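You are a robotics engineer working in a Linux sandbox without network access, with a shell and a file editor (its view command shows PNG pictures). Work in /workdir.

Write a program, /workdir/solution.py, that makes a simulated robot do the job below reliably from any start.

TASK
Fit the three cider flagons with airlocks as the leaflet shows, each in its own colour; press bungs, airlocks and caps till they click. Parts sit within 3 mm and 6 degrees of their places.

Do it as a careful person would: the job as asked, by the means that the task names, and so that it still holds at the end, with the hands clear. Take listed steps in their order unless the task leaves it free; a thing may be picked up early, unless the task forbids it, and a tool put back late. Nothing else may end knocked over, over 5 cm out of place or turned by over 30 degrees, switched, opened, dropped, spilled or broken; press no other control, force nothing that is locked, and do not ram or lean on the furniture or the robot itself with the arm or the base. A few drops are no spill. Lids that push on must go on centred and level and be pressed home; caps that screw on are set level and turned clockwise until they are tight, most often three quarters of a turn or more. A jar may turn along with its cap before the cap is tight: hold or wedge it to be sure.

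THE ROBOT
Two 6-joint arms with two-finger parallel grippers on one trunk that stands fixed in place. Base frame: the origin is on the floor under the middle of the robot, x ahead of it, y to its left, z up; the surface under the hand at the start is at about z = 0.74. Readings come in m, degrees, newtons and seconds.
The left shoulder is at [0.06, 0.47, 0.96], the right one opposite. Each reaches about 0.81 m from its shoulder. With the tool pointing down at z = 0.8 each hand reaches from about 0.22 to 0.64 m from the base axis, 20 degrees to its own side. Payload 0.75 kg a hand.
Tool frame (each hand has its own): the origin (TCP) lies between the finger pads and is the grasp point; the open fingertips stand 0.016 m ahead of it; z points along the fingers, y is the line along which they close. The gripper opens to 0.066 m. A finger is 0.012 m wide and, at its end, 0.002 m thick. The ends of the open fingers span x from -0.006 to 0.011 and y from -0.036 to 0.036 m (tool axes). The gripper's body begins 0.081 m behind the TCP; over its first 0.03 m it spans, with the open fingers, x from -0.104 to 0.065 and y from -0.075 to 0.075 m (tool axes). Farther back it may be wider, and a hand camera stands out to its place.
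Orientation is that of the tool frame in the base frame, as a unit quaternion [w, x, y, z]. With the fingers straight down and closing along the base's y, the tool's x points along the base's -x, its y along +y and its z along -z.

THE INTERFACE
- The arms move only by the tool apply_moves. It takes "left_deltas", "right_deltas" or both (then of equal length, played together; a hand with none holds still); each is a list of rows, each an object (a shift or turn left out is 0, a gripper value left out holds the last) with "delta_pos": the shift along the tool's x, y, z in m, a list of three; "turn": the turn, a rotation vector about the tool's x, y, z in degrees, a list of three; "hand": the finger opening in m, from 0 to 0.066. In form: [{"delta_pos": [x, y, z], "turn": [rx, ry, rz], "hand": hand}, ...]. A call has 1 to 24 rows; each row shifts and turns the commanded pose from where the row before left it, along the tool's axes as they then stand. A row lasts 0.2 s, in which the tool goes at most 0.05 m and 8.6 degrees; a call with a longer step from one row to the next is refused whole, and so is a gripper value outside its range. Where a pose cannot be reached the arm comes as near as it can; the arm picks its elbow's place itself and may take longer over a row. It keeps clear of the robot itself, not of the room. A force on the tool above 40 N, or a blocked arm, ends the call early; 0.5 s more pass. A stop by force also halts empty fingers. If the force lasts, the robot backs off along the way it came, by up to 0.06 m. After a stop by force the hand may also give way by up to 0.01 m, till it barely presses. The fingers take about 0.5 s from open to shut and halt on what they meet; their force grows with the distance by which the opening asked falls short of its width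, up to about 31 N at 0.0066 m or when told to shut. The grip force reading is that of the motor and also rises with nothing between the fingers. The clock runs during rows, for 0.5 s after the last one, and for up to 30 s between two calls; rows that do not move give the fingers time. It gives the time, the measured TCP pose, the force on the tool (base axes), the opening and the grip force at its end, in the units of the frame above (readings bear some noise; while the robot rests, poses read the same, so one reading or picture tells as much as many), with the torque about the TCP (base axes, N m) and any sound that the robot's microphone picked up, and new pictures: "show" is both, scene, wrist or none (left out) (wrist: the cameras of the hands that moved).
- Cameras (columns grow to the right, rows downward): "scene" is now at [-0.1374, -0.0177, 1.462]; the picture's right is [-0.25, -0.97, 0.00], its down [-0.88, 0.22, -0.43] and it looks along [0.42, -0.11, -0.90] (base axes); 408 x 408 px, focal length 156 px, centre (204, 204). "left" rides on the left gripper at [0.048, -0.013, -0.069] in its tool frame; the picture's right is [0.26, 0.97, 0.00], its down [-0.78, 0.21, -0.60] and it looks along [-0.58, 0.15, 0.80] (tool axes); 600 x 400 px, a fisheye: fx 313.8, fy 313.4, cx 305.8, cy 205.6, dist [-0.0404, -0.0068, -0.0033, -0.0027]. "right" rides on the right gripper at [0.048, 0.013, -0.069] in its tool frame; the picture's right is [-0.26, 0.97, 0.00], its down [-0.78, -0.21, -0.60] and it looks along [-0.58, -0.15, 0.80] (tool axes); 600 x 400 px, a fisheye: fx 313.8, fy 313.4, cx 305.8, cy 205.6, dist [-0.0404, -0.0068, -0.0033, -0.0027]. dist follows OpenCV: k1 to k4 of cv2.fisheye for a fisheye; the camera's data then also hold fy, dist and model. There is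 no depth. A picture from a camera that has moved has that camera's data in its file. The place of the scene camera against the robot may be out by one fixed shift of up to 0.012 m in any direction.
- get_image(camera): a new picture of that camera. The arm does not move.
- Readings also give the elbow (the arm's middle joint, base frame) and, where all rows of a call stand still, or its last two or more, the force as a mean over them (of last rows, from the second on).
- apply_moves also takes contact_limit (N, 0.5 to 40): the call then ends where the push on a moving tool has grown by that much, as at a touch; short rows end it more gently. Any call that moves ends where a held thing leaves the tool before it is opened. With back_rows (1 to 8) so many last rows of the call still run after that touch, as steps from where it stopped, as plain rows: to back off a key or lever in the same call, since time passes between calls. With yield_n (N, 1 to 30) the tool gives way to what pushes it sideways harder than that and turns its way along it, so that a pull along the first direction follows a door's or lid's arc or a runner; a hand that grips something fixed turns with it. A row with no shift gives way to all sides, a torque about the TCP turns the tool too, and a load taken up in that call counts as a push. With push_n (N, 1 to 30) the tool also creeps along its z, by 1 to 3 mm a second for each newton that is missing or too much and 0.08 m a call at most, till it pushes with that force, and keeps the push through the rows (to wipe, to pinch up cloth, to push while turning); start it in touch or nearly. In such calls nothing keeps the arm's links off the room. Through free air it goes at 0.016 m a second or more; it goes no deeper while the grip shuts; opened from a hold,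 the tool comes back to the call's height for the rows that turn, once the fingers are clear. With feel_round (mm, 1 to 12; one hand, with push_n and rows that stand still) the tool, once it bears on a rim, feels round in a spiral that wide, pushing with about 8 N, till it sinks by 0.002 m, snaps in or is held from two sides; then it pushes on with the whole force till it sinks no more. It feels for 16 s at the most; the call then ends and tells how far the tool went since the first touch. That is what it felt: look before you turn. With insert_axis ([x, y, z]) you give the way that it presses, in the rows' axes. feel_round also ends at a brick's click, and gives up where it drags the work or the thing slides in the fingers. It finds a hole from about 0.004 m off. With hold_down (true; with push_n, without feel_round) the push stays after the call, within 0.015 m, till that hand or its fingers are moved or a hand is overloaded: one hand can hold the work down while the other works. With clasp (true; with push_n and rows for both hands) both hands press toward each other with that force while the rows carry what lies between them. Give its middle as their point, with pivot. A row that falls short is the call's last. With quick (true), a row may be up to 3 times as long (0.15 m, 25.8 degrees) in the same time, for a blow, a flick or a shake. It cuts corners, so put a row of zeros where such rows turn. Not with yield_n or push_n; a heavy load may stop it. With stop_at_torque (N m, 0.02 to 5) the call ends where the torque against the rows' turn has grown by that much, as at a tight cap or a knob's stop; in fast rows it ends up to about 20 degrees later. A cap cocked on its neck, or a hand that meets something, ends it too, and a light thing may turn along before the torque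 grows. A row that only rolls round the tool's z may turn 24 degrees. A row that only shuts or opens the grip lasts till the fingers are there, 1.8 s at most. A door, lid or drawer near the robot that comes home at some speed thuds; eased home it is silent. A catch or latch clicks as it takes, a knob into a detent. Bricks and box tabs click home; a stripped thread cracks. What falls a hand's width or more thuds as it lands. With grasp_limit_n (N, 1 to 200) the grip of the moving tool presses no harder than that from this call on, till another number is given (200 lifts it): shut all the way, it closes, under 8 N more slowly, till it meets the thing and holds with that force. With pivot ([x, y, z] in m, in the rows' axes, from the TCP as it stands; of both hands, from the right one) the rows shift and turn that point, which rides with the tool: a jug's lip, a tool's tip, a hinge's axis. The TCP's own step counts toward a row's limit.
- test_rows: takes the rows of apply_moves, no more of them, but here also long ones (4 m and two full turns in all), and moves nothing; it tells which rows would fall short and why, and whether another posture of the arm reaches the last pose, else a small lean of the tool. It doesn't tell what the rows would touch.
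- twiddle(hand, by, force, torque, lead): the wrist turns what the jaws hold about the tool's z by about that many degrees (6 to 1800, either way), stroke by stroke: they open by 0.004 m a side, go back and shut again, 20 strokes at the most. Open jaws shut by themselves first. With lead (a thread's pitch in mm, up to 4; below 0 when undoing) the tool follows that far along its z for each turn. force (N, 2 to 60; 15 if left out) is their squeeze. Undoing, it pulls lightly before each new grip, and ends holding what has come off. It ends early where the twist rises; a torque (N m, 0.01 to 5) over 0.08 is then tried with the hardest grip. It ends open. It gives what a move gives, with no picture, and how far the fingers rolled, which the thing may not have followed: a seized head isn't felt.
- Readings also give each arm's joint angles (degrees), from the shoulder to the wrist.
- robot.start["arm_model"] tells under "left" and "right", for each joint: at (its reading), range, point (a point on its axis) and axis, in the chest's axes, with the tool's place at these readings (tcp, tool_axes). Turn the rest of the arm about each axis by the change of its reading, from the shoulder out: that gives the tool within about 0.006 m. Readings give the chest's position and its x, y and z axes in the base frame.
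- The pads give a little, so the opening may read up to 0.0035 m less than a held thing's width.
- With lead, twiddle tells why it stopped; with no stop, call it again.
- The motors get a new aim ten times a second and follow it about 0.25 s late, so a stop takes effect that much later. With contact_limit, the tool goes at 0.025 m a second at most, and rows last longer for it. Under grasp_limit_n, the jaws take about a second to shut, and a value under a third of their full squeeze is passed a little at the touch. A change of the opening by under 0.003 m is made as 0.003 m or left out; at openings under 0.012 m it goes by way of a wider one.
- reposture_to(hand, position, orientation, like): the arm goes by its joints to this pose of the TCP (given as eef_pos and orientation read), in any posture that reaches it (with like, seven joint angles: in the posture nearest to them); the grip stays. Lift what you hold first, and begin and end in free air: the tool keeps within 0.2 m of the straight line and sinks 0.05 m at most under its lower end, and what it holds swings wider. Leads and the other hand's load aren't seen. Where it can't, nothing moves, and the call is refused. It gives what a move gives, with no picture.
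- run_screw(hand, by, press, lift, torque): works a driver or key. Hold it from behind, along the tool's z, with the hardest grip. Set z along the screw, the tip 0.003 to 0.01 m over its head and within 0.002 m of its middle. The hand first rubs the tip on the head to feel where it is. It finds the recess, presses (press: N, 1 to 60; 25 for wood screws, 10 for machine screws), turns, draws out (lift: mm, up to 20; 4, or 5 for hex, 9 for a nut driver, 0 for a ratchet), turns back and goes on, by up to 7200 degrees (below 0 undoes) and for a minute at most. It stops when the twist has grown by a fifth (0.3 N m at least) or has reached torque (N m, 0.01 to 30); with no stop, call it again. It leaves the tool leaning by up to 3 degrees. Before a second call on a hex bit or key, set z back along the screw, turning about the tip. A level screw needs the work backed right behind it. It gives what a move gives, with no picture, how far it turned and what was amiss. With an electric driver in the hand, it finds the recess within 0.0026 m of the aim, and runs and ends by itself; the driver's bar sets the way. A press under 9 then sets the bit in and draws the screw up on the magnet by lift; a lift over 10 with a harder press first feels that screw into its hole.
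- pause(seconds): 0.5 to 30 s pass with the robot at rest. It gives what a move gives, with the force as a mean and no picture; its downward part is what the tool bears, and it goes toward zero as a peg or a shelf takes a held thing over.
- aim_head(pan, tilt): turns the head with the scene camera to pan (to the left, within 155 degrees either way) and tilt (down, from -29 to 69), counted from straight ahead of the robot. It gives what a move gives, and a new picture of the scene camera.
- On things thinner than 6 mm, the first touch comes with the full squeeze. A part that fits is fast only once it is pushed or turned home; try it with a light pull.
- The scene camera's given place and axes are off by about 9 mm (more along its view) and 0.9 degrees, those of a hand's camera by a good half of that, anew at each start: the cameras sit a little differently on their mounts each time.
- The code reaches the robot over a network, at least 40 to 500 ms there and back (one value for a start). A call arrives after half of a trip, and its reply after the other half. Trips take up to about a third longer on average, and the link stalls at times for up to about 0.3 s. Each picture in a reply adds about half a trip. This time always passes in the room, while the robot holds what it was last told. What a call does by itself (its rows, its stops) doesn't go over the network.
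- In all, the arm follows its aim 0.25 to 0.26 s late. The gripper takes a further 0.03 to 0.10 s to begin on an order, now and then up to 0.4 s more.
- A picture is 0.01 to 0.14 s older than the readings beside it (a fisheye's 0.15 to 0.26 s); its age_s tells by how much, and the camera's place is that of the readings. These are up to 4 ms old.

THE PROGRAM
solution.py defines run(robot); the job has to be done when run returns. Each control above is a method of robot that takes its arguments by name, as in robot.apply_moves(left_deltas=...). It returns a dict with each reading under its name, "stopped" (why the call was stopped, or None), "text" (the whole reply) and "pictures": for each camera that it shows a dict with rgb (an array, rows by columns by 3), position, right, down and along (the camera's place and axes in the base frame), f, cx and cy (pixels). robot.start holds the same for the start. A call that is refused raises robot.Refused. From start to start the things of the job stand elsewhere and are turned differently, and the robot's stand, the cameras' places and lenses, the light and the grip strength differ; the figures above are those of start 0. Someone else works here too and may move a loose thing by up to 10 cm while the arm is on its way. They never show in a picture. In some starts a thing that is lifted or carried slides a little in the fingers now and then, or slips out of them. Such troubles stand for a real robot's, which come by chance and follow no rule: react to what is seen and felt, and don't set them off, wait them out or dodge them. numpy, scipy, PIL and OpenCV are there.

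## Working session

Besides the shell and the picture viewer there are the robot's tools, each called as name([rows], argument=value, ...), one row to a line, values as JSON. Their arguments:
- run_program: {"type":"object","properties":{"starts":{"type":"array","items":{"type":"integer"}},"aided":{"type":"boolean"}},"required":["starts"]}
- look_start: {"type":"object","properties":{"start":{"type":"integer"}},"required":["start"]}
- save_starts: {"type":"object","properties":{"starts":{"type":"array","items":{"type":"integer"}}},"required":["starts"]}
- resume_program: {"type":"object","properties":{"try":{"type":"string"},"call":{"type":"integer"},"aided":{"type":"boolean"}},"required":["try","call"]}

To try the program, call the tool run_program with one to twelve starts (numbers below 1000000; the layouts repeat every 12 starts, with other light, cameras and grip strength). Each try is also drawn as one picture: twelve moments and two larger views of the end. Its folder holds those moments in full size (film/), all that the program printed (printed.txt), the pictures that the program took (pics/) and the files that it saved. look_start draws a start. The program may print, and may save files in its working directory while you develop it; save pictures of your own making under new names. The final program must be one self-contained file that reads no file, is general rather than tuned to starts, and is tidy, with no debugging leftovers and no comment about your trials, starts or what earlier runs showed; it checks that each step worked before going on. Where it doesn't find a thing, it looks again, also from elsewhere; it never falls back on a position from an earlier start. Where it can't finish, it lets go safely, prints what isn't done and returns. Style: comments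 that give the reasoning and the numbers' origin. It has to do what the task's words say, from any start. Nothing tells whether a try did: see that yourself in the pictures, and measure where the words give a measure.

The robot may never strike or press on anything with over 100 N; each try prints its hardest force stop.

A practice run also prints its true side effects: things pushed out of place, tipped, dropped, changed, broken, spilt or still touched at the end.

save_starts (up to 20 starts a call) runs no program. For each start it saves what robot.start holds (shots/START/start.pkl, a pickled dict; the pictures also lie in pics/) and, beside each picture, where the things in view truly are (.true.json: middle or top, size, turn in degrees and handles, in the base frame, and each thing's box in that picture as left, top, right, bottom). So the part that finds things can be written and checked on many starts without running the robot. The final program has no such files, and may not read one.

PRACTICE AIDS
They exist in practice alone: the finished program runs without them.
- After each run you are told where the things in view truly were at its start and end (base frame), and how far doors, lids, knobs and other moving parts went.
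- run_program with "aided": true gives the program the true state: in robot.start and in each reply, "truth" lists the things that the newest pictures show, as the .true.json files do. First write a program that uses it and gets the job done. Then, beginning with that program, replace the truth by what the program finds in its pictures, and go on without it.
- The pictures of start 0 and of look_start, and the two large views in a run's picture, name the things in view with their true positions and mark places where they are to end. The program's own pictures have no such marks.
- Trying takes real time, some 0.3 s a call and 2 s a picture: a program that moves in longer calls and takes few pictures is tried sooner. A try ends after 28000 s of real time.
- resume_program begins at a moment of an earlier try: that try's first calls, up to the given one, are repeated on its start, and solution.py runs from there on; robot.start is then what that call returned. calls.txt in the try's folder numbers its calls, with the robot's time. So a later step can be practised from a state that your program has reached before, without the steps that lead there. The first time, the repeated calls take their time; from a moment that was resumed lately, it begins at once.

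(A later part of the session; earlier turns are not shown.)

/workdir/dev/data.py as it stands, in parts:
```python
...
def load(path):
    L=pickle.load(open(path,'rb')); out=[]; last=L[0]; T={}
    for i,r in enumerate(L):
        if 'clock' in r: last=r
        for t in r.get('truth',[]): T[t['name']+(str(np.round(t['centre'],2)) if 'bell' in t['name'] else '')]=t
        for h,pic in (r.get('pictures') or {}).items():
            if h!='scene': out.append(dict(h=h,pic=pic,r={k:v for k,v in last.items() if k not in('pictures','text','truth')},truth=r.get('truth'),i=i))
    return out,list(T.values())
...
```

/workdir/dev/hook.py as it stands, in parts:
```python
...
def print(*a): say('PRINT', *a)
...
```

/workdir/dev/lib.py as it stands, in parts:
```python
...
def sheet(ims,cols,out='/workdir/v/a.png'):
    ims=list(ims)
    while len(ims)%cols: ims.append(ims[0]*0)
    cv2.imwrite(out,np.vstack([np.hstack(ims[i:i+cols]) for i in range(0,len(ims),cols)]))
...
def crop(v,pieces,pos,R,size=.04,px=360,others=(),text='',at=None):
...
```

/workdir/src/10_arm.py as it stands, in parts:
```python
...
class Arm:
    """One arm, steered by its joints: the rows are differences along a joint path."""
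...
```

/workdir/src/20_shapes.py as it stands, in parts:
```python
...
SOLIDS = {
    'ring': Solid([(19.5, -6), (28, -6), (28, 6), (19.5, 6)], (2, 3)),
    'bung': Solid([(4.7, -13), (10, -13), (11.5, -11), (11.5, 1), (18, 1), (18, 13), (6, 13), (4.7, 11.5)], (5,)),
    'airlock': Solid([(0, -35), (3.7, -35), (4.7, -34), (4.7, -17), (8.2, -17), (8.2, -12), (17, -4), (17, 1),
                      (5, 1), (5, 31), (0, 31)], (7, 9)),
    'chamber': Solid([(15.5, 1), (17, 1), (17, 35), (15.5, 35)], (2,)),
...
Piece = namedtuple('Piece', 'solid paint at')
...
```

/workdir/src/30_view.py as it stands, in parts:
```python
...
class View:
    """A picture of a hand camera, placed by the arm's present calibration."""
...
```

View /workdir/runs/021_start0/film.png

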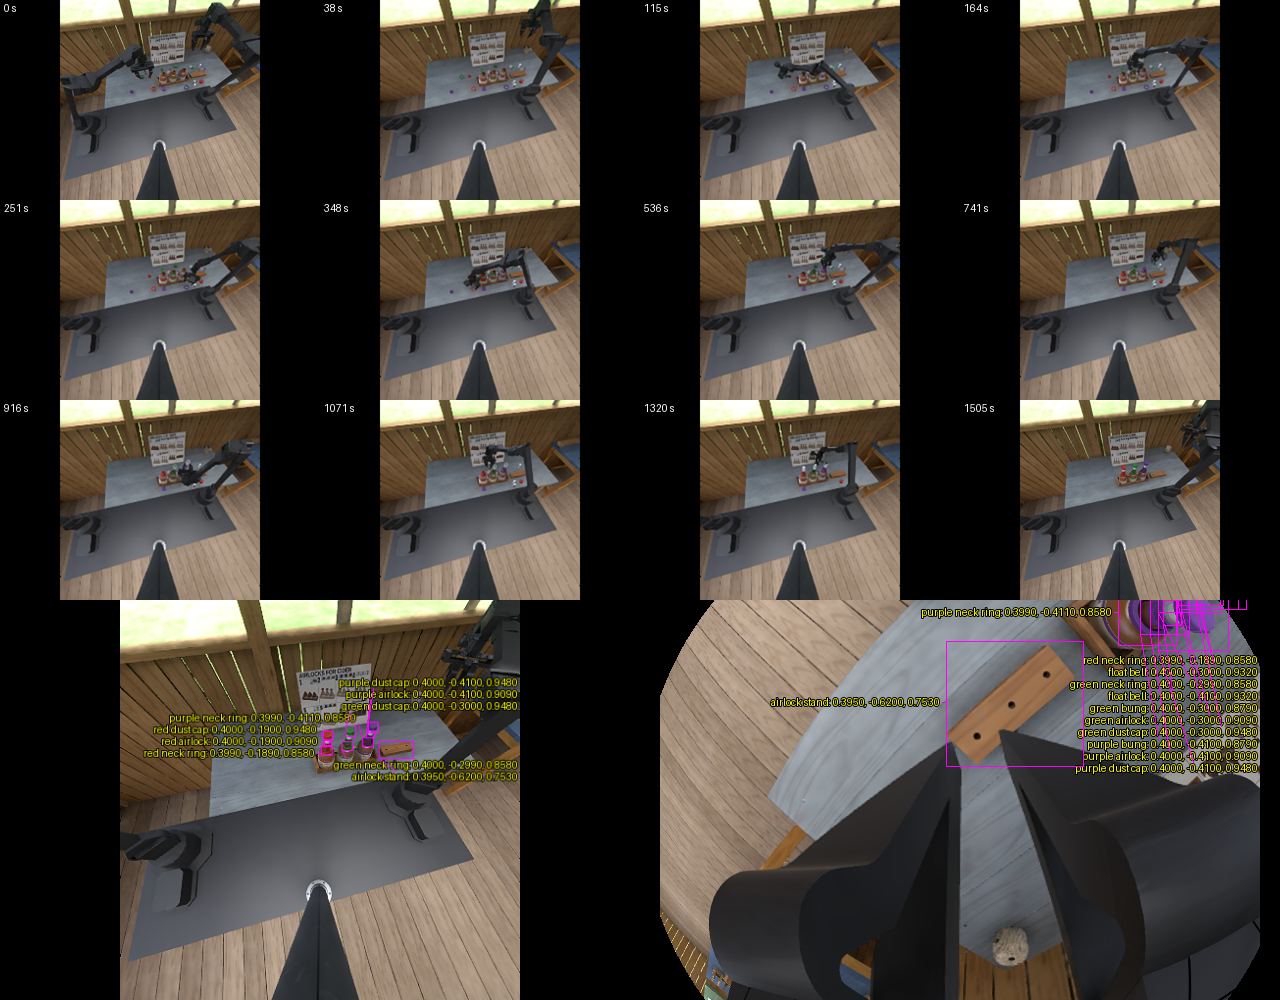

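```bash
cd /workdir; sed -n 300,330p runs/021_start0/log.txt; echo ...; grep -n "" runs/021_start0/log.txt | sed -n '440,640p' | cut -d: -f2- | grep -v " go z"
```

```text
296        go z 912.4 miss [0.8 0.3 1.9] F [1.7 1.3 6.7]
297        go z 908.4 miss [ 1.7 -0.4  4.4] F [-0.9 -2.2  9.9]
298      v73 see_held green bung q 0.90 n 107 moved [-0.5 -0.2  0.5] 1.6° est-true [ 0.6 -1.2  4. ] ttilt 1
298      v73 see_row brown flagon q 0.56 n 360 moved [ 0.1  0.1 -0.3] 0.3° est-true [-0.9 -0.2  4.9] ttilt 0
301 press_home green bung clock 452.1
301 arrive right lean 10 roll 0 cost 0.0 q [ 28   5 115  -2  48  -2] clock 452.1
304      v74 see_row brown flagon q 0.62 n 503 moved [-0.1 -0.1  5.8] 1.6° est-true [-1.  -0.2  5.8] ttilt 0
304      v74 see_fitted green bung q 0.86 n 108 moved [ 1.4 -1.2 -1.3] 1.3° est-true [ 0.4 -1.5  3.4] ttilt 0
305        go z 926.8 miss [ 0.8  2.4 -0.2] F [1.8 1.  5.2]
306        go z 920.8 miss [ 1.5  0.7 -1.8] F [0.9 2.1 4.2]
307        go z 920.8 miss [ 0.5 -0.5 -2.1] F [ 9.6  5.6 -0.5]
308        go z 920.8 miss [-1.2 -0.  -1.8] F [ 1.5 -0.2 -4.8]
309        go z 920.8 miss [ 0.1  0.6 -0.9] F [ 7.6  5.8 -1.7]
310        go z 915.8 miss [ 0.1 -0.8 -1.5] F [2.1 0.9 7.2]
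311        push [ 402.6 -299.   914. ] F [0.1 0.2 6.9]
312        push [ 402.5 -299.   913.8] F [ 1.  -0.1 11.5]
313        push [ 402.6 -299.1  913.8] F [ 5.4  1.6 17.4]
314        push [ 402.3 -299.2  913.5] F [ 5.7  1.4 19.5]
315   !! snap None 
315        push [ 402.5 -299.1  912.6] F [ 8.8  3.5 21.5]
317 take purple bung [340.9 169.  753. ] clock 472.8
317 arrive right lean 35 roll 0 cost 0.7 q [ 69  65  45 -10  34  14] clock 472.8
320      v75 see_loose purple bung q 0.97 n 163 moved [-0.5 -0.6  4.5] 0.9° est-true [ 0.4 -0.6  4.5] ttilt 0
321        go z 796.3 miss [ 1.8 -0.9 -5.9] F [ -7.7 -20.9   3.1]
322      v76 see_loose purple bung q 0.88 n 166 moved [-0.  -0.2  4.6] 1.0° est-true [ 0.4 -0.8  4.6] ttilt 0
323        go z 786.4 miss [ 0.3 -0.6 -5.1] F [-0.4  0.3  3.2]
324        go z 786.4 miss [ 0.1 -1.  -6. ] F [ 8.  21.9 -5.9]
325        go z 786.4 miss [ 1.3 -2.9 -7.1] F [ 1.4  7.5 -5.5]
326        go z 786.4 miss [ 0.7 -1.7 -4.4] F [ 9.5 22.9 -6.7]
327        go z 786.4 miss [ 1.2 -0.7 -1.1] F [-1.3 -4.4 -5.5]
328        go z 777.0 miss [-0.  -2.2 -4.7] F [ -6.8 -16.9   4. ]
...
441      v96 see_loose green airlock q 0.61 n 296 moved [-1.8  0.2  2.7] 0.3° est-true [-2.9 -4.8  2.7] ttilt 90
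443      v97 see_loose green airlock q 0.54 n 294 moved [-0.2  0.1  2.7] 0.5° est-true [-3.1 -4.7  2.7] ttilt 90
443 PRINT fitting the green airlock: the green airlock is not where it was
447 take green airlock [ 513.4 -603.8  757. ] clock 680.7
447 arrive right lean -0 roll -0 cost 0.3 q [-14  41  87  -2  50 146] clock 680.7
450      v99 see_loose green airlock q 0.65 n 278 moved [-1.9  0.3  2.8] 1.3° est-true [-2.5 -4.5  2.8] ttilt 90
452      v100 see_loose green airlock q 0.58 n 304 moved [-0.3 -0.3  2.5] 0.6° est-true [-2.9 -4.8  2.5] ttilt 90
452 PRINT fitting the green airlock: the green airlock is not where it was
456 take green airlock [ 513.4 -603.8  757. ] clock 701.8
456 arrive right lean -0 roll -0 cost 0.3 q [-14  41  87  -2  50 146] clock 701.8
459      v102 see_loose green airlock q 0.67 n 307 moved [-2.3  0.1  2.6] 0.3° est-true [-3.  -4.7  2.6] ttilt 90
461      v103 see_loose green airlock q 0.58 n 304 moved [-0.  -0.2  2.6] 0.5° est-true [-3.  -4.9  2.6] ttilt 90
461 PRINT fitting the green airlock: the green airlock is not where it was
465 take green airlock [ 513.  -604.3  757. ] clock 723.0
465 arrive right lean -0 roll -0 cost 0.3 q [-14  41  87  -2  50 146] clock 723.0
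468      v105 see_loose green airlock q 0.63 n 296 moved [-2.1  0.5  2.9] 0.4° est-true [-3.1 -4.8  2.9] ttilt 90
470      v106 see_loose green airlock q 0.61 n 309 moved [-0.   0.   2.7] 0.4° est-true [-3.1 -4.8  2.7] ttilt 90
473        grip 32.8 30.9
475      v107 see_held green airlock q 0.62 n 264 moved [-0.6 -0.3  0.1] 1.1° est-true [-3.1 -5.4  3.1] ttilt 89
475 insert 1 clock 741.6
475 arrive right lean -89 roll -1 cost 0.6 q [  49   20  154 -141   82   -3] clock 741.6
479      v108 see_held green airlock q 0.63 n 305 moved [-0.4 -0.2  0.3] 0.8° est-true [-1.5 -1.6  2. ] ttilt 1
479      v108 see_row brown flagon q 0.71 n 284 moved [-1.1 -0.4  2.7] 1.3° est-true [-2.3 -0.5  2.7] ttilt 0
486      v109 see_held green airlock q 0.62 n 231 moved [-0.3  0.  -0.2] 2.7° est-true [-2.  -1.7  1.7] ttilt 3
486      v109 see_row brown flagon q 0.70 n 252 moved [ 0.3 -0.5 -0.4] 0.8° est-true [-1.9 -1.   2.3] ttilt 0
492      v110 see_held green airlock q 0.58 n 287 moved [ 0.4  0.1 -0. ] 3.0° est-true [-1.8 -1.9  1.9] ttilt 2
492      v110 see_held green airlock q 0.58 n 285 moved [ 0.4  0.1 -0.1] 3.1° est-true [-1.8 -1.9  1.9] ttilt 2
492      v110 see_row brown flagon q 0.71 n 273 moved [ 0.5 -0.2 -0.4] 0.6° est-true [-1.5 -1.2  1.9] ttilt 0
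498      v111 see_held green airlock q 0.64 n 287 moved [ 0.  -0.   0.1] 0.7° est-true [-1.3 -2.   2. ] ttilt 3
498      v111 see_row brown flagon q 0.74 n 280 moved [ 0.3  0.3 -0.2] 0.3° est-true [-1.1 -0.9  1.7] ttilt 0
507      v112 see_held green airlock q 0.62 n 276 moved [-0.4 -0.  -0.1] 1.6° est-true [-1.2 -1.3  1.5] ttilt 2
507      v112 see_row brown flagon q 0.66 n 236 moved [-0.   0.1 -0.2] 0.1° est-true [-1.1 -0.8  1.5] ttilt 0
507 PRINT fitting the green airlock: the green airlock did not go in
508 insert 1 clock 788.6
508 arrive right lean -91 roll -0 cost 0.7 q [  49   22  153 -141   86   -1] clock 788.6
510      v113 see_held green airlock q 0.62 n 239 moved [-0.3 -0.1 -0. ] 2.3° est-true [-1.4 -1.9  2.3] ttilt 2
510      v113 see_row brown flagon q 0.69 n 290 moved [-0.7  0.1  2.2] 0.8° est-true [-1.8 -0.7  2.2] ttilt 0
517      v114 see_held green airlock q 0.58 n 288 moved [0.2 0.1 0.1] 2.3° est-true [-1.5 -1.4  1.7] ttilt 1
517      v114 see_held green airlock q 0.58 n 285 moved [ 0.3  0.1 -0.1] 2.6° est-true [-1.4 -1.4  1.5] ttilt 1
517      v114 see_row brown flagon q 0.68 n 255 moved [ 0.5 -0.3 -0.3] 1.1° est-true [-1.3 -0.9  1.8] ttilt 0
524      v115 see_held green airlock q 0.61 n 278 moved [-0.5 -0.1 -0.2] 2.4° est-true [-1.3 -2.   1.1] ttilt 2
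524      v115 see_row brown flagon q 0.62 n 213 moved [ 0.4 -0.2 -0.5] 0.6° est-true [-0.9 -1.1  1.3] ttilt 0
527 press_home green airlock clock 811.9
527 arrive right lean 10 roll 0 cost 0.0 q [ 28   1 110  -2  57  -2] clock 811.9
530        grip 0.0 22.9
531      v116 see_row brown flagon q 0.62 n 468 moved [ 0.2 -0.7  5. ] 1.2° est-true [-0.7 -1.8  5. ] ttilt 0
531      v116 see_fitted green airlock q 0.75 n 267 moved [ 0.6 -0.   1. ] 0.4° est-true [-0.7 -2.   4.9] ttilt 0
539        push [ 405.1 -299.8  964.2] F [ 3.3  2.4 14.1]
540        push [ 405.  -299.9  963.8] F [ 4.1  2.9 16.6]
541   !! snap None 
541        push [ 403.5 -299.9  962.7] F [ 1.9  2.5 17.7]
543 take purple airlock [ 457.7 -732.   757. ] clock 836.0
543 arrive right lean -10 roll -0 cost 1.1 q [-39  45  79   7  60  51] clock 836.0
546      v117 see_loose purple airlock q 0.86 n 162 moved [-0.8 -0.   3.4] 0.3° est-true [-3.1 -7.1  3.4] ttilt 90
548      v118 see_loose purple airlock q 0.84 n 172 moved [-0.1  0.2  3.8] 0.5° est-true [-3.2 -6.9  3.8] ttilt 90
559        grip 7.3 30.4
561      v119 see_held purple airlock q 0.80 n 218 moved [-0.2  0.1 -0.3] 0.6° est-true [-2.8 -5.4  4.3] ttilt 89
561 put_down [250.   0. 757.] clock 868.4
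561 arrive right lean -10 roll 0 cost 0.1 q [68 59 50  0 78  9] clock 868.4
568 take purple airlock [250.   0. 757.] clock 885.8
568 arrive right lean -0 roll -0 cost 0.1 q [70 43 82 -2 53 10] clock 885.8
571      v120 see_loose purple airlock q 0.41 n 177 moved [-0.6  5.7  1.2] 2.5° est-true [ 1.4 -0.3  1.2] ttilt 90
571      v120 see_loose purple airlock q 0.68 n 317 moved [-0.  -0.   0.1] 0.0° est-true [-0.5  0.8  3.3] ttilt 90
573      v121 see_loose purple airlock q 0.56 n 295 moved [ 0.2 -0.1  3.2] 0.5° est-true [-0.3  0.7  3.2] ttilt 90
573      v121 see_loose purple airlock q 0.42 n 175 moved [-0.2 -1.2 -0.4] 3.2° est-true [ 5.4  5.2 -4.6] ttilt 90
579   !! None None REACH
584        grip 32.2 31.2
586      v122 see_held purple airlock q 0.38 n 136 moved [2.2 1.9 1.5] 2.5° est-true [ 5.8  8.3 -4.2] ttilt 91
586      v122 see_held purple airlock q 0.34 n 149 moved [-0.3 -1.   3.7] 3.1° est-true [ 3.4  5.4 -2. ] ttilt 91
586 insert 0 clock 909.1
586 arrive right lean -90 roll 2 cost 0.7 q [  47   22  152 -114   86   -7] clock 909.1
589      v123 see_held purple airlock q 0.49 n 159 moved [-5.2  2.   5.9] 1.6° est-true [ 1.1 -1.9 -1.4] ttilt 1
589      v123 see_held purple airlock q 0.37 n 134 moved [-1.9  0.7  2.4] 1.0° est-true [ 4.4 -3.2 -5. ] ttilt 1
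589      v123 see_row brown flagon q 0.68 n 289 moved [-1.1  0.3  1.3] 0.9° est-true [-2.  -1.5  1.3] ttilt 0
593      v124 see_held purple airlock q 0.45 n 190 moved [-1.7  0.8  1.9] 2.1° est-true [-0.2 -1.5 -0.1] ttilt 2
593      v124 see_held purple airlock q 0.45 n 193 moved [-1.6  0.8  1.9] 1.8° est-true [-0.1 -1.5 -0.1] ttilt 2
593      v124 see_row brown flagon q 0.54 n 226 moved [ 0.1 -0.2  0.3] 0.6° est-true [-1.9 -1.7  1.5] ttilt 0
602      v125 see_held purple airlock q 0.59 n 280 moved [-1.2  0.4  1.8] 3.6° est-true [-1.9 -1.5  1.8] ttilt 3
602      v125 see_held purple airlock q 0.52 n 195 moved [-1.1  0.3  1.2] 0.7° est-true [-1.9 -1.6  1.1] ttilt 3
602      v125 see_row brown flagon q 0.45 n 194 moved [-0.5 -0.1  0.1] 0.1° est-true [-2.4 -1.7  1.6] ttilt 0
602 PRINT fitting the purple airlock: the purple airlock did not go in
603 insert 0 clock 936.8
603 arrive right lean -91 roll 2 cost 0.8 q [-22  35 117  68  99  26] clock 936.8
606      v126 see_held purple airlock q 0.54 n 253 moved [ 0.1  0.2 -0.1] 2.5° est-true [-1.4 -4.5  1.3] ttilt 2
606      v126 see_held purple airlock q 0.51 n 272 moved [ 0.1 -0.2  0.1] 1.6° est-true [-1.4 -4.9  1.5] ttilt 2
606      v126 see_row brown flagon q 0.56 n 374 moved [ 0.7 -4.9  4. ] 0.8° est-true [-1.7 -6.6  4. ] ttilt 0
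610      v127 see_held purple airlock q 0.50 n 243 moved [-0.  -0.1  0. ] 0.1° est-true [-0.8 -4.   0.9] ttilt 2
610      v127 see_held purple airlock q 0.52 n 272 moved [ 0.1 -0.4  0.2] 0.9° est-true [-0.8 -4.3  1.2] ttilt 2
610      v127 see_row brown flagon q 0.49 n 394 moved [ 0.2  0.5 -0.4] 0.2° est-true [-1.5 -6.1  3.6] ttilt 0
619      v128 see_held purple airlock q 0.60 n 261 moved [-0.1  0.3 -0.2] 0.8° est-true [-0.8 -4.8  1. ] ttilt 1
619      v128 see_held purple airlock q 0.58 n 278 moved [-0. -0. -0.] 0.2° est-true [-0.8 -5.2  1.2] ttilt 1
619      v128 see_row brown flagon q 0.45 n 377 moved [ 0.2 -0.3  0.1] 0.2° est-true [-1.3 -6.4  3.7] ttilt 0
619 PRINT fitting the purple airlock: the purple airlock did not go in
620 insert 0 clock 969.5
620 arrive right lean -88 roll 2 cost 0.6 q [-23  33 117  66  98  27] clock 969.5
622      v129 see_held purple airlock q 0.57 n 268 moved [ 0.1 -0.4  0.2] 0.4° est-true [-1.  -4.4  1.5] ttilt 0
622      v129 see_held purple airlock q 0.60 n 278 moved [ 0.1 -0.4  0.2] 0.5° est-true [-1.  -4.5  1.5] ttilt 0
622      v129 see_row brown flagon q 0.56 n 368 moved [ 0.  -0.3  4.3] 1.1° est-true [-1.3 -6.7  4.3] ttilt 0
625      v130 see_held purple airlock q 0.49 n 230 moved [-0.2  0.3 -0.2] 1.0° est-true [-1.4 -4.5  1.7] ttilt 1
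625      v130 see_held purple airlock q 0.50 n 260 moved [-0.1  0.  -0. ] 0.3° est-true [-1.4 -4.8  1.9] ttilt 1
625      v130 see_row brown flagon q 0.46 n 383 moved [-0.   0.6 -0.3] 0.2° est-true [-1.3 -6.1  4. ] ttilt 0
```

```bash
cd /workdir; ls runs/021_start0/pics | head -5; ls runs/021_start0/pics | wc -l; cat >> dev/lib.py <<'EOF'
class Run:
    """A dev run's pictures and fits."""
    def __init__(s,name):
        s.dir='/workdir/runs/'+name; s.D=pickle.load(open(s.dir+'/d.pkl','rb')); s.fits=s.D['fits']
        s.files=sorted(f for f in glob.glob(s.dir+'/pics/*.png') if not os.path.basename(f).startswith('000_'))
        s.arms={}
        for h,(e,l,la) in s.D['cal'].items():
            a=Arm.__new__(Arm); a.name=h; a.side=1 if h=='right' else -1; a.shoulder=np.array([0.06,-0.47*a.side,0.96]); a.error,a.lens,a.lens_axes=e,l,la; s.arms[h]=a
    def view(s,n):
        L=s.D['looks'][n]; a=s.arms[L['arm']]
        class A: q=L['q']; read=staticmethod(lambda w:L['width']); pose=a.pose; lens=a.lens; lens_axes=a.lens_axes
        v=View(A,dict(L['cam'],rgb=cv2.imread(s.files[n])[...,::-1].copy())); v.arm=a; v.truth=L['truth']; v.n=n; v.call=L['call']; return v
def unpack(b): return [Piece(SOLIDS[n],p,at) for n,p,at in b[0]],b[1],b[2]
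EOF
cat > dev/r1.py <<'EOF'
from lib import *
R=Run(sys.argv[1]); print(len(R.files),len(R.D['looks']))
ims=[]
for a in sys.argv[2:]:
    n,who,size=a.split(':'); n=int(n); v=R.view(n)
    f=max([f for f in R.fits if f['n']==n and who in f['who']],key=lambda f:f['fit'][3])
    b=unpack(f['body']); ims.append(crop(v,b[0],f['fit'][0],f['fit'][1],float(size)/1000,500,[unpack(o) for o in f['others']],'%d %s q%.2f'%(n,who,f['fit'][3])))
sheet(ims,3)
EOF
python dev/r1.py 021_start0 21:row:50 22:row:50 29:row:50 29:held:40 40:row:60 68:row:50
```

```text
000_left.json
000_left.png
000_right.json
000_right.png
000_scene.json
400
197 197
```

View /workdir/v/a.png

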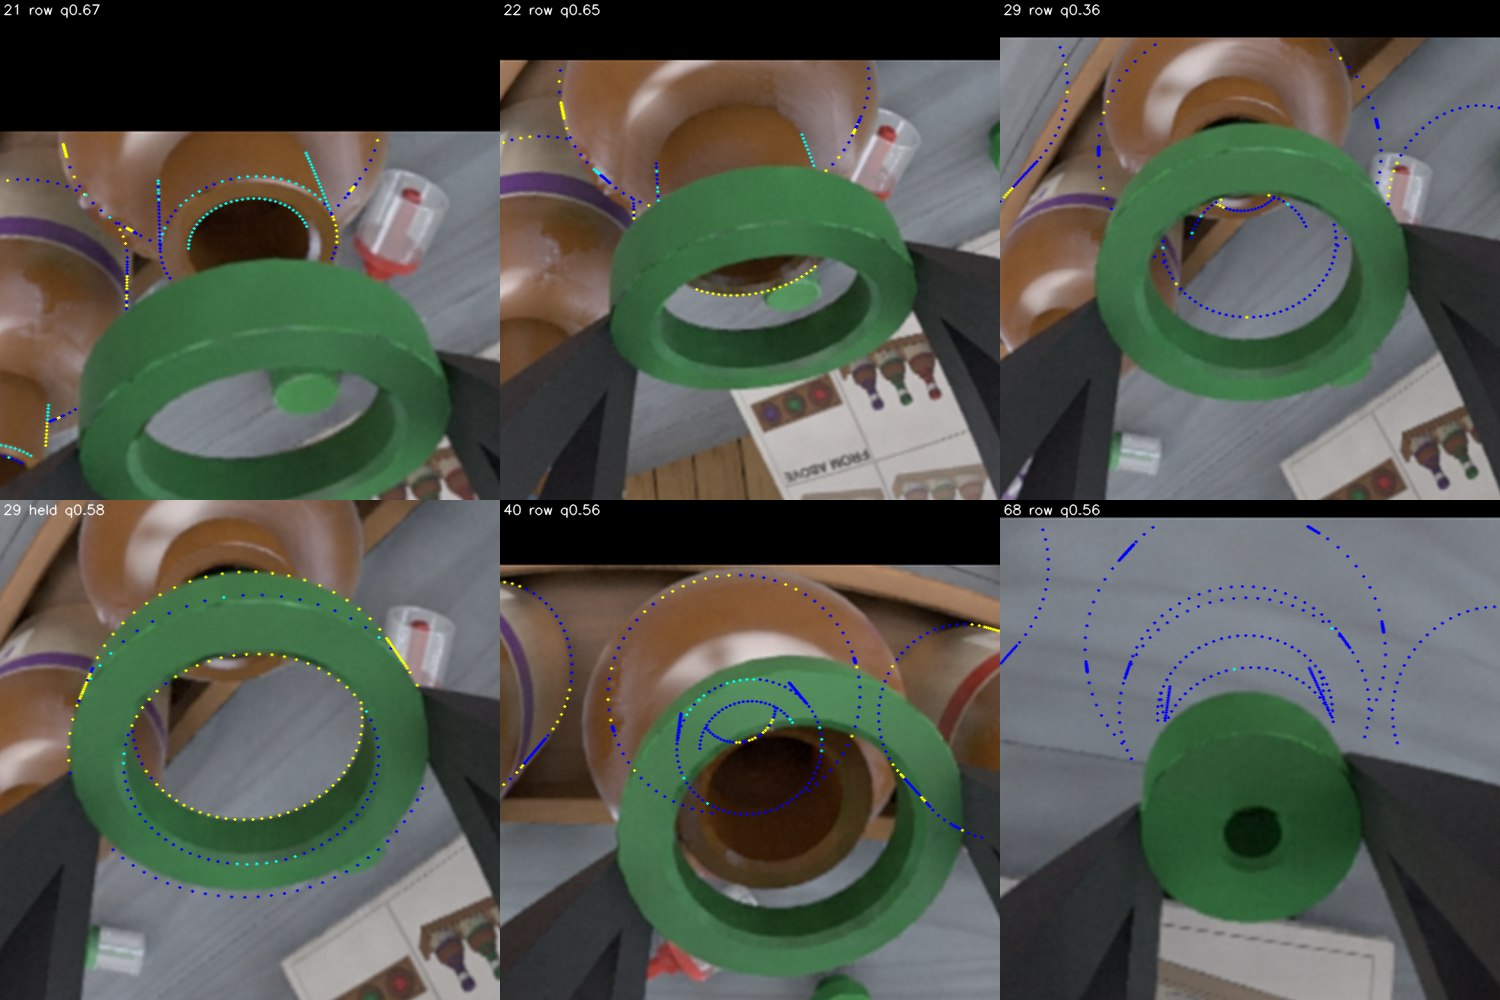

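```bash
cd /workdir; ls runs/021_start0/pics | grep png | tr '\n' ' ' | head -c 1500; python - <<'EOF'
import pickle
D=pickle.load(open('/workdir/runs/021_start0/d.pkl','rb'))
print([(l['call'],l['arm'][0]) for l in D['looks']][:70])
EOF
cat runs/021_start0/pics/001_*.json | head -c 600
```

```text
000_left.png 000_right.png 000_scene.png 007_right.png 010_right.png 012_right.png 016_right.png 018_right.png 021_right.png 023_right.png 026_right.png 029_right.png 033_left.png 035_left.png 038_left.png 041_left.png 044_left.png 047_left.png 049_left.png 052_left.png 055_left.png 061_right.png 063_right.png 075_right.png 078_right.png 086_right.png 093_right.png 097_right.png 1001_right.png 1007_right.png 101_right.png 103_right.png 111_right.png 114_right.png 118_right.png 124_right.png 127_right.png 130_right.png 139_right.png 143_right.png 148_right.png 156_right.png 159_right.png 165_right.png 176_right.png 180_right.png 184_right.png 186_right.png 190_right.png 192_right.png 201_right.png 204_right.png 209_right.png 220_right.png 224_right.png 227_right.png 229_right.png 235_right.png 237_right.png 240_right.png 248_right.png 252_right.png 255_right.png 258_right.png 267_right.png 269_right.png 274_right.png 281_right.png 285_right.png 289_right.png 291_right.png 300_right.png 302_right.png 308_right.png 311_right.png 320_right.png 323_right.png 327_right.png 336_right.png 342_right.png 359_right.png 361_right.png 375_right.png 377_right.png 383_right.png 392_right.png 398_right.png 410_right.png 412_right.png 425_right.png 427_right.png 434_right.png 437_right.png 443_right.png 450_right.png 467_right.png 470_right.png 474_right.png 477_right.png 479_right.png 483_right.png 487_right.png 489_right.png 493_right.png 496_right.png 498_right.png 502_right.png 506_right.[(6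, 'r'), (8, 'r'), (10, 'r'), (13, 'r'), (15, 'r'), (17, 'r'), (19, 'r'), (21, 'r'), (23, 'r'), (26, 'l'), (28, 'l'), (30, 'l'), (33, 'l'), (35, 'l'), (37, 'l'), (39, 'l'), (41, 'l'), (43, 'l'), (48, 'r'), (50, 'r'), (60, 'r'), (62, 'r'), (69, 'r'), (75, 'r'), (79, 'r'), (82, 'r'), (84, 'r'), (91, 'r'), (93, 'r'), (97, 'r'), (102, 'r'), (105, 'r'), (108, 'r'), (116, 'r'), (119, 'r'), (124, 'r'), (131, 'r'), (134, 'r'), (139, 'r'), (149, 'r'), (153, 'r'), (156, 'r'), (158, 'r'), (162, 'r'), (164, 'r'), (172, 'r'), (174, 'r'), (179, 'r'), (189, 'r'), (193, 'r'), (196, 'r'), (198, 'r'), (203, 'r'), (205, 'r'), (208, 'r'), (215, 'r'), (219, 'r'), (222, 'r'), (224, 'r'), (233, 'r'), (235, 'r'), (239, 'r'), (246, 'r'), (250, 'r'), (253, 'r'), (255, 'r'), (264, 'r'), (266, 'r'), (271, 'r'), (274, 'r')]cat: 'runs/021_start0/pics/001_*.json': No such file or directory
```

```bash
cd /workdir; sed -i "s|s.files=sorted(f for f in glob.glob(s.dir+'/pics/\*.png') if not os.path.basename(f).startswith('000_'))|s.files=sorted((f for f in glob.glob(s.dir+'/pics/*.png') if not os.path.basename(f).startswith('000_')),key=lambda f:int(os.path.basename(f).split('_')[0]))|" dev/lib.py; python dev/r1.py 021_start0 29:row:50 29:held:40 40:row:60 40:fitted:36 68:row:50 68:held:28
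```

```text
197 197
```

View /workdir/v/a.png

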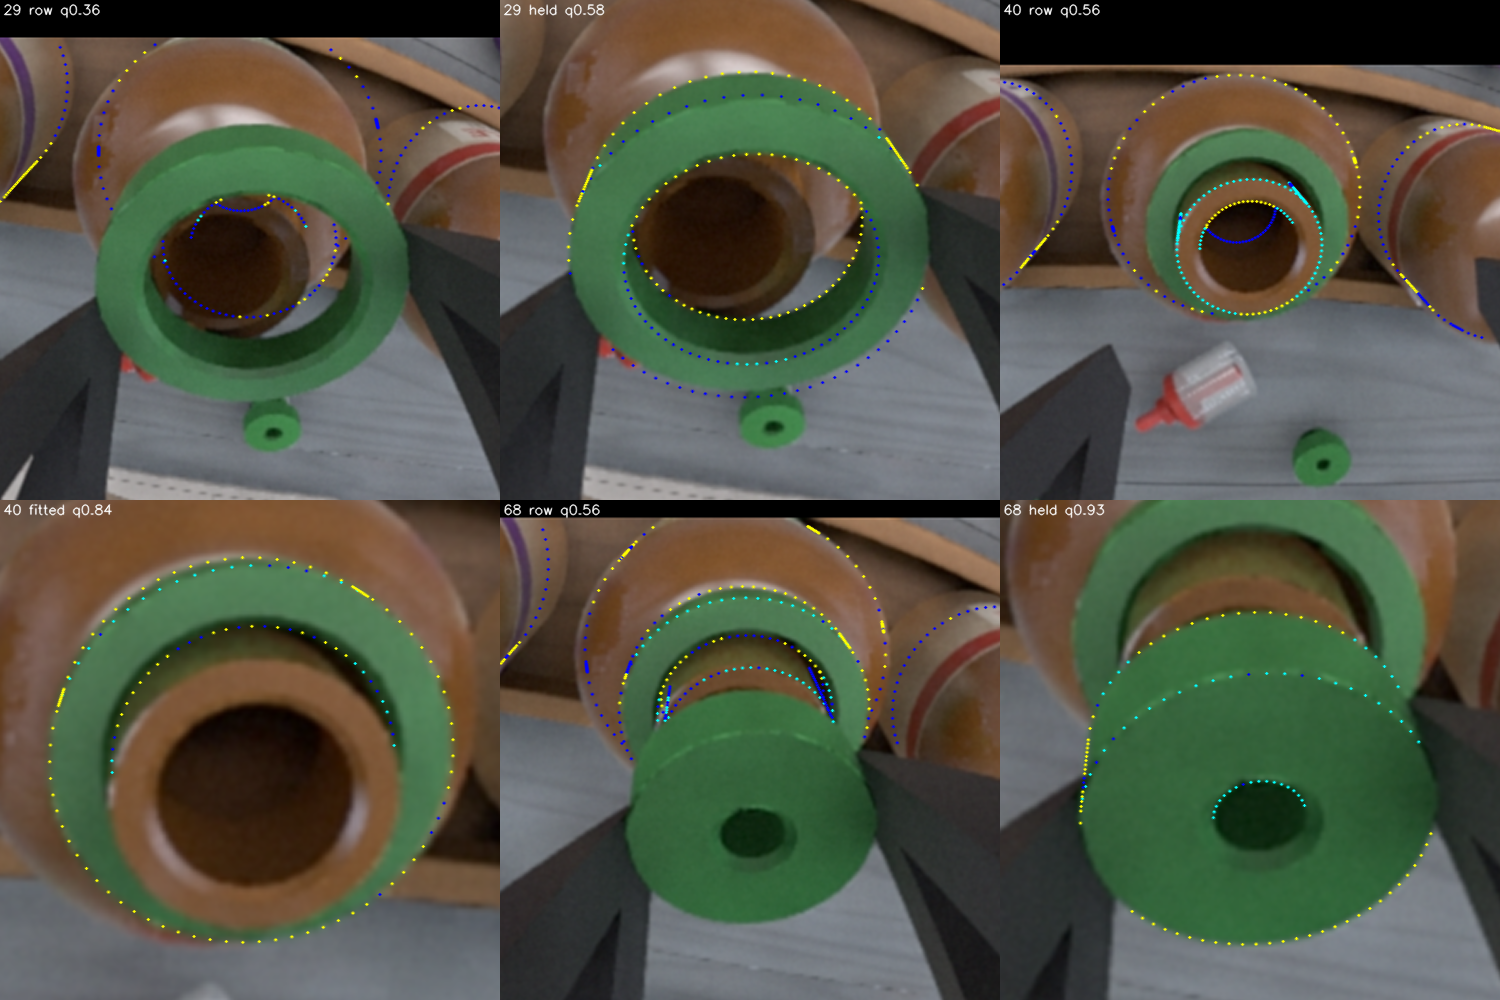

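```bash
cd /workdir; grep -E "see_(held|fitted|loose) (white|green cap|red cap)" runs/021_start0/log.txt | awk '{print $2,$3,$4,$5,$7}' | tr '\n' ';' | head -c 2500; python dev/r1.py 021_start0 108:row:90 109:row:45 109:held:45 106:loose:42 116:fitted:36 126:row:90
```

```text
v152 see_loose white bell 0.98;v153 see_loose white bell 0.92;v154 see_held white bell 0.95;v155 see_held white bell 0.84;v156 see_held white bell 0.90;v157 see_held white bell 0.91;v158 see_fitted white bell 0.92;v159 see_loose white bell 0.98;v160 see_loose white bell 0.92;v161 see_held white bell 0.96;v162 see_held white bell 0.88;v163 see_held white bell 0.88;v164 see_held white bell 0.87;v165 see_fitted white bell 0.90;v166 see_loose white bell 0.92;v167 see_loose white bell 0.97;v168 see_held white bell 0.91;v169 see_held white bell 0.98;v170 see_held white bell 0.90;v171 see_held white bell 0.89;v172 see_fitted white bell 0.95;v173 see_loose green cap 0.89;v174 see_loose green cap 0.83;v175 see_held green cap 0.82;v176 see_held green cap 0.75;v177 see_held green cap 0.71;v178 see_held green cap 0.72;v179 see_held green cap 0.64;v180 see_held green cap 0.65;v181 see_held green cap 0.67;v182 see_fitted green cap 0.85;v190 see_loose red cap 0.85;v191 see_loose red cap 0.81;v192 see_held red cap 0.61;v193 see_held red cap 0.65;v194 see_held red cap 0.66;v195 see_held red cap 0.65;v196 see_fitted red cap 0.85;197 197
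```

View /workdir/v/a.png

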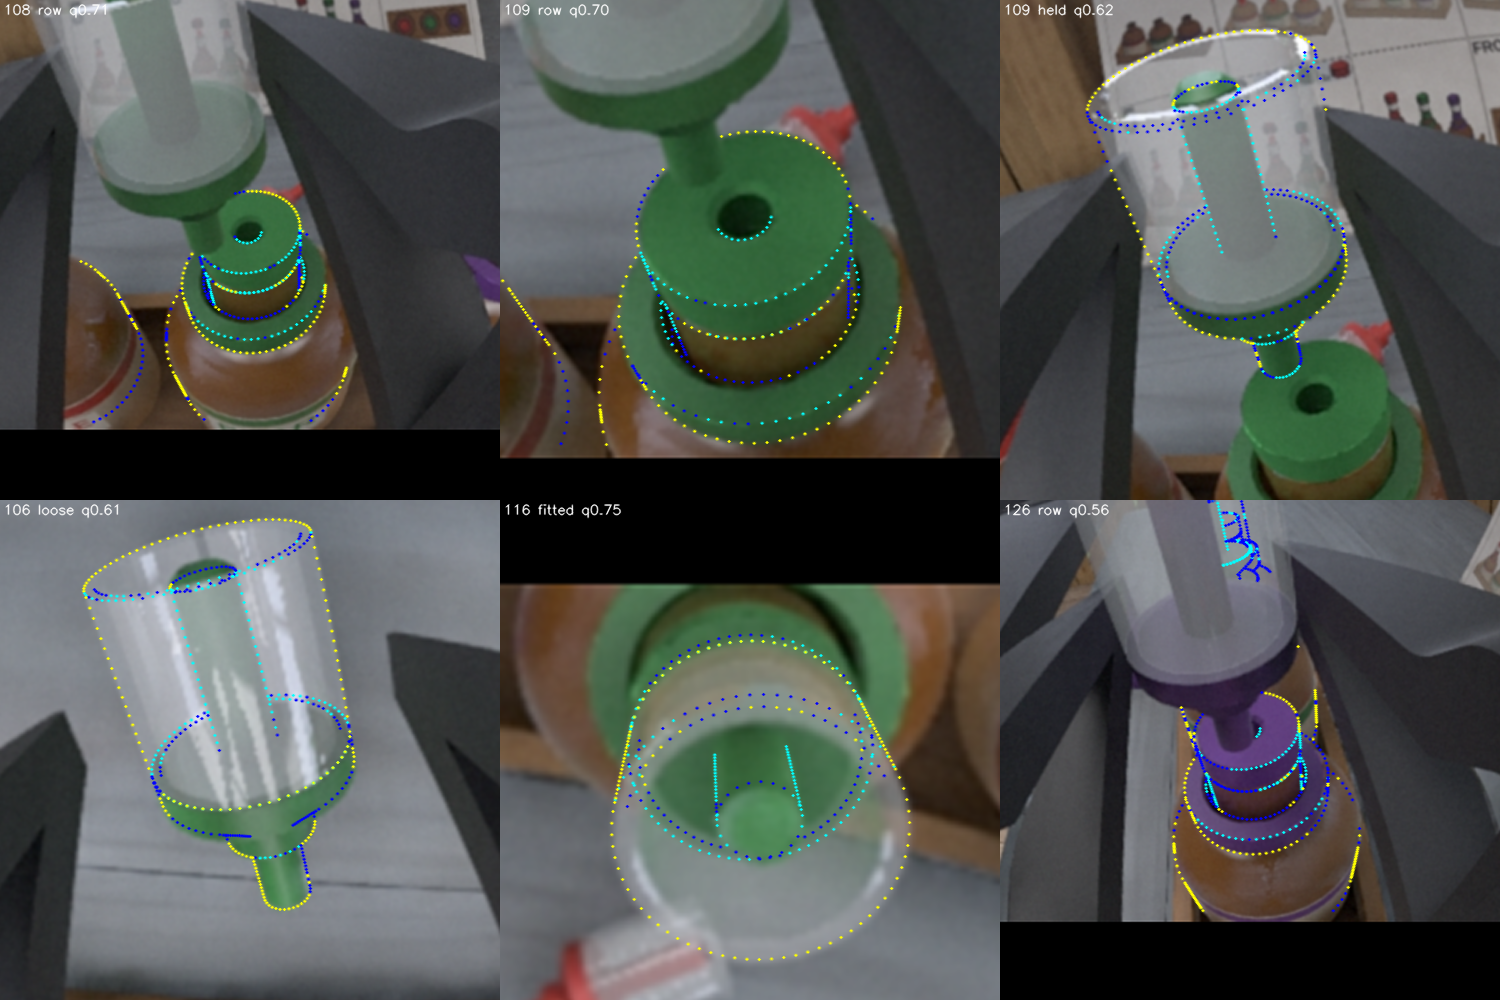

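```bash
cd /workdir; cat > dev/r2.py <<'EOF'
from lib import *
R=Run(sys.argv[1]); ims=[]
for a in sys.argv[2:]:
    n,who,size=a.split(':'); n=int(n); v=R.view(n)
    f=max([f for f in R.fits if f['n']==n and who in f['who']],key=lambda f:f['fit'][3])
    ims.append(crop(v,None,f['fit'][0],f['fit'][1],float(size)/1000,500,text='%d %s'%(n,who)))
sheet(ims,3)
EOF
python dev/r2.py 021_start0 118:loose:40 119:held:40 155:held:30 175:held:30 193:held:36 158:fitted:30
```

```text
(no output)
```

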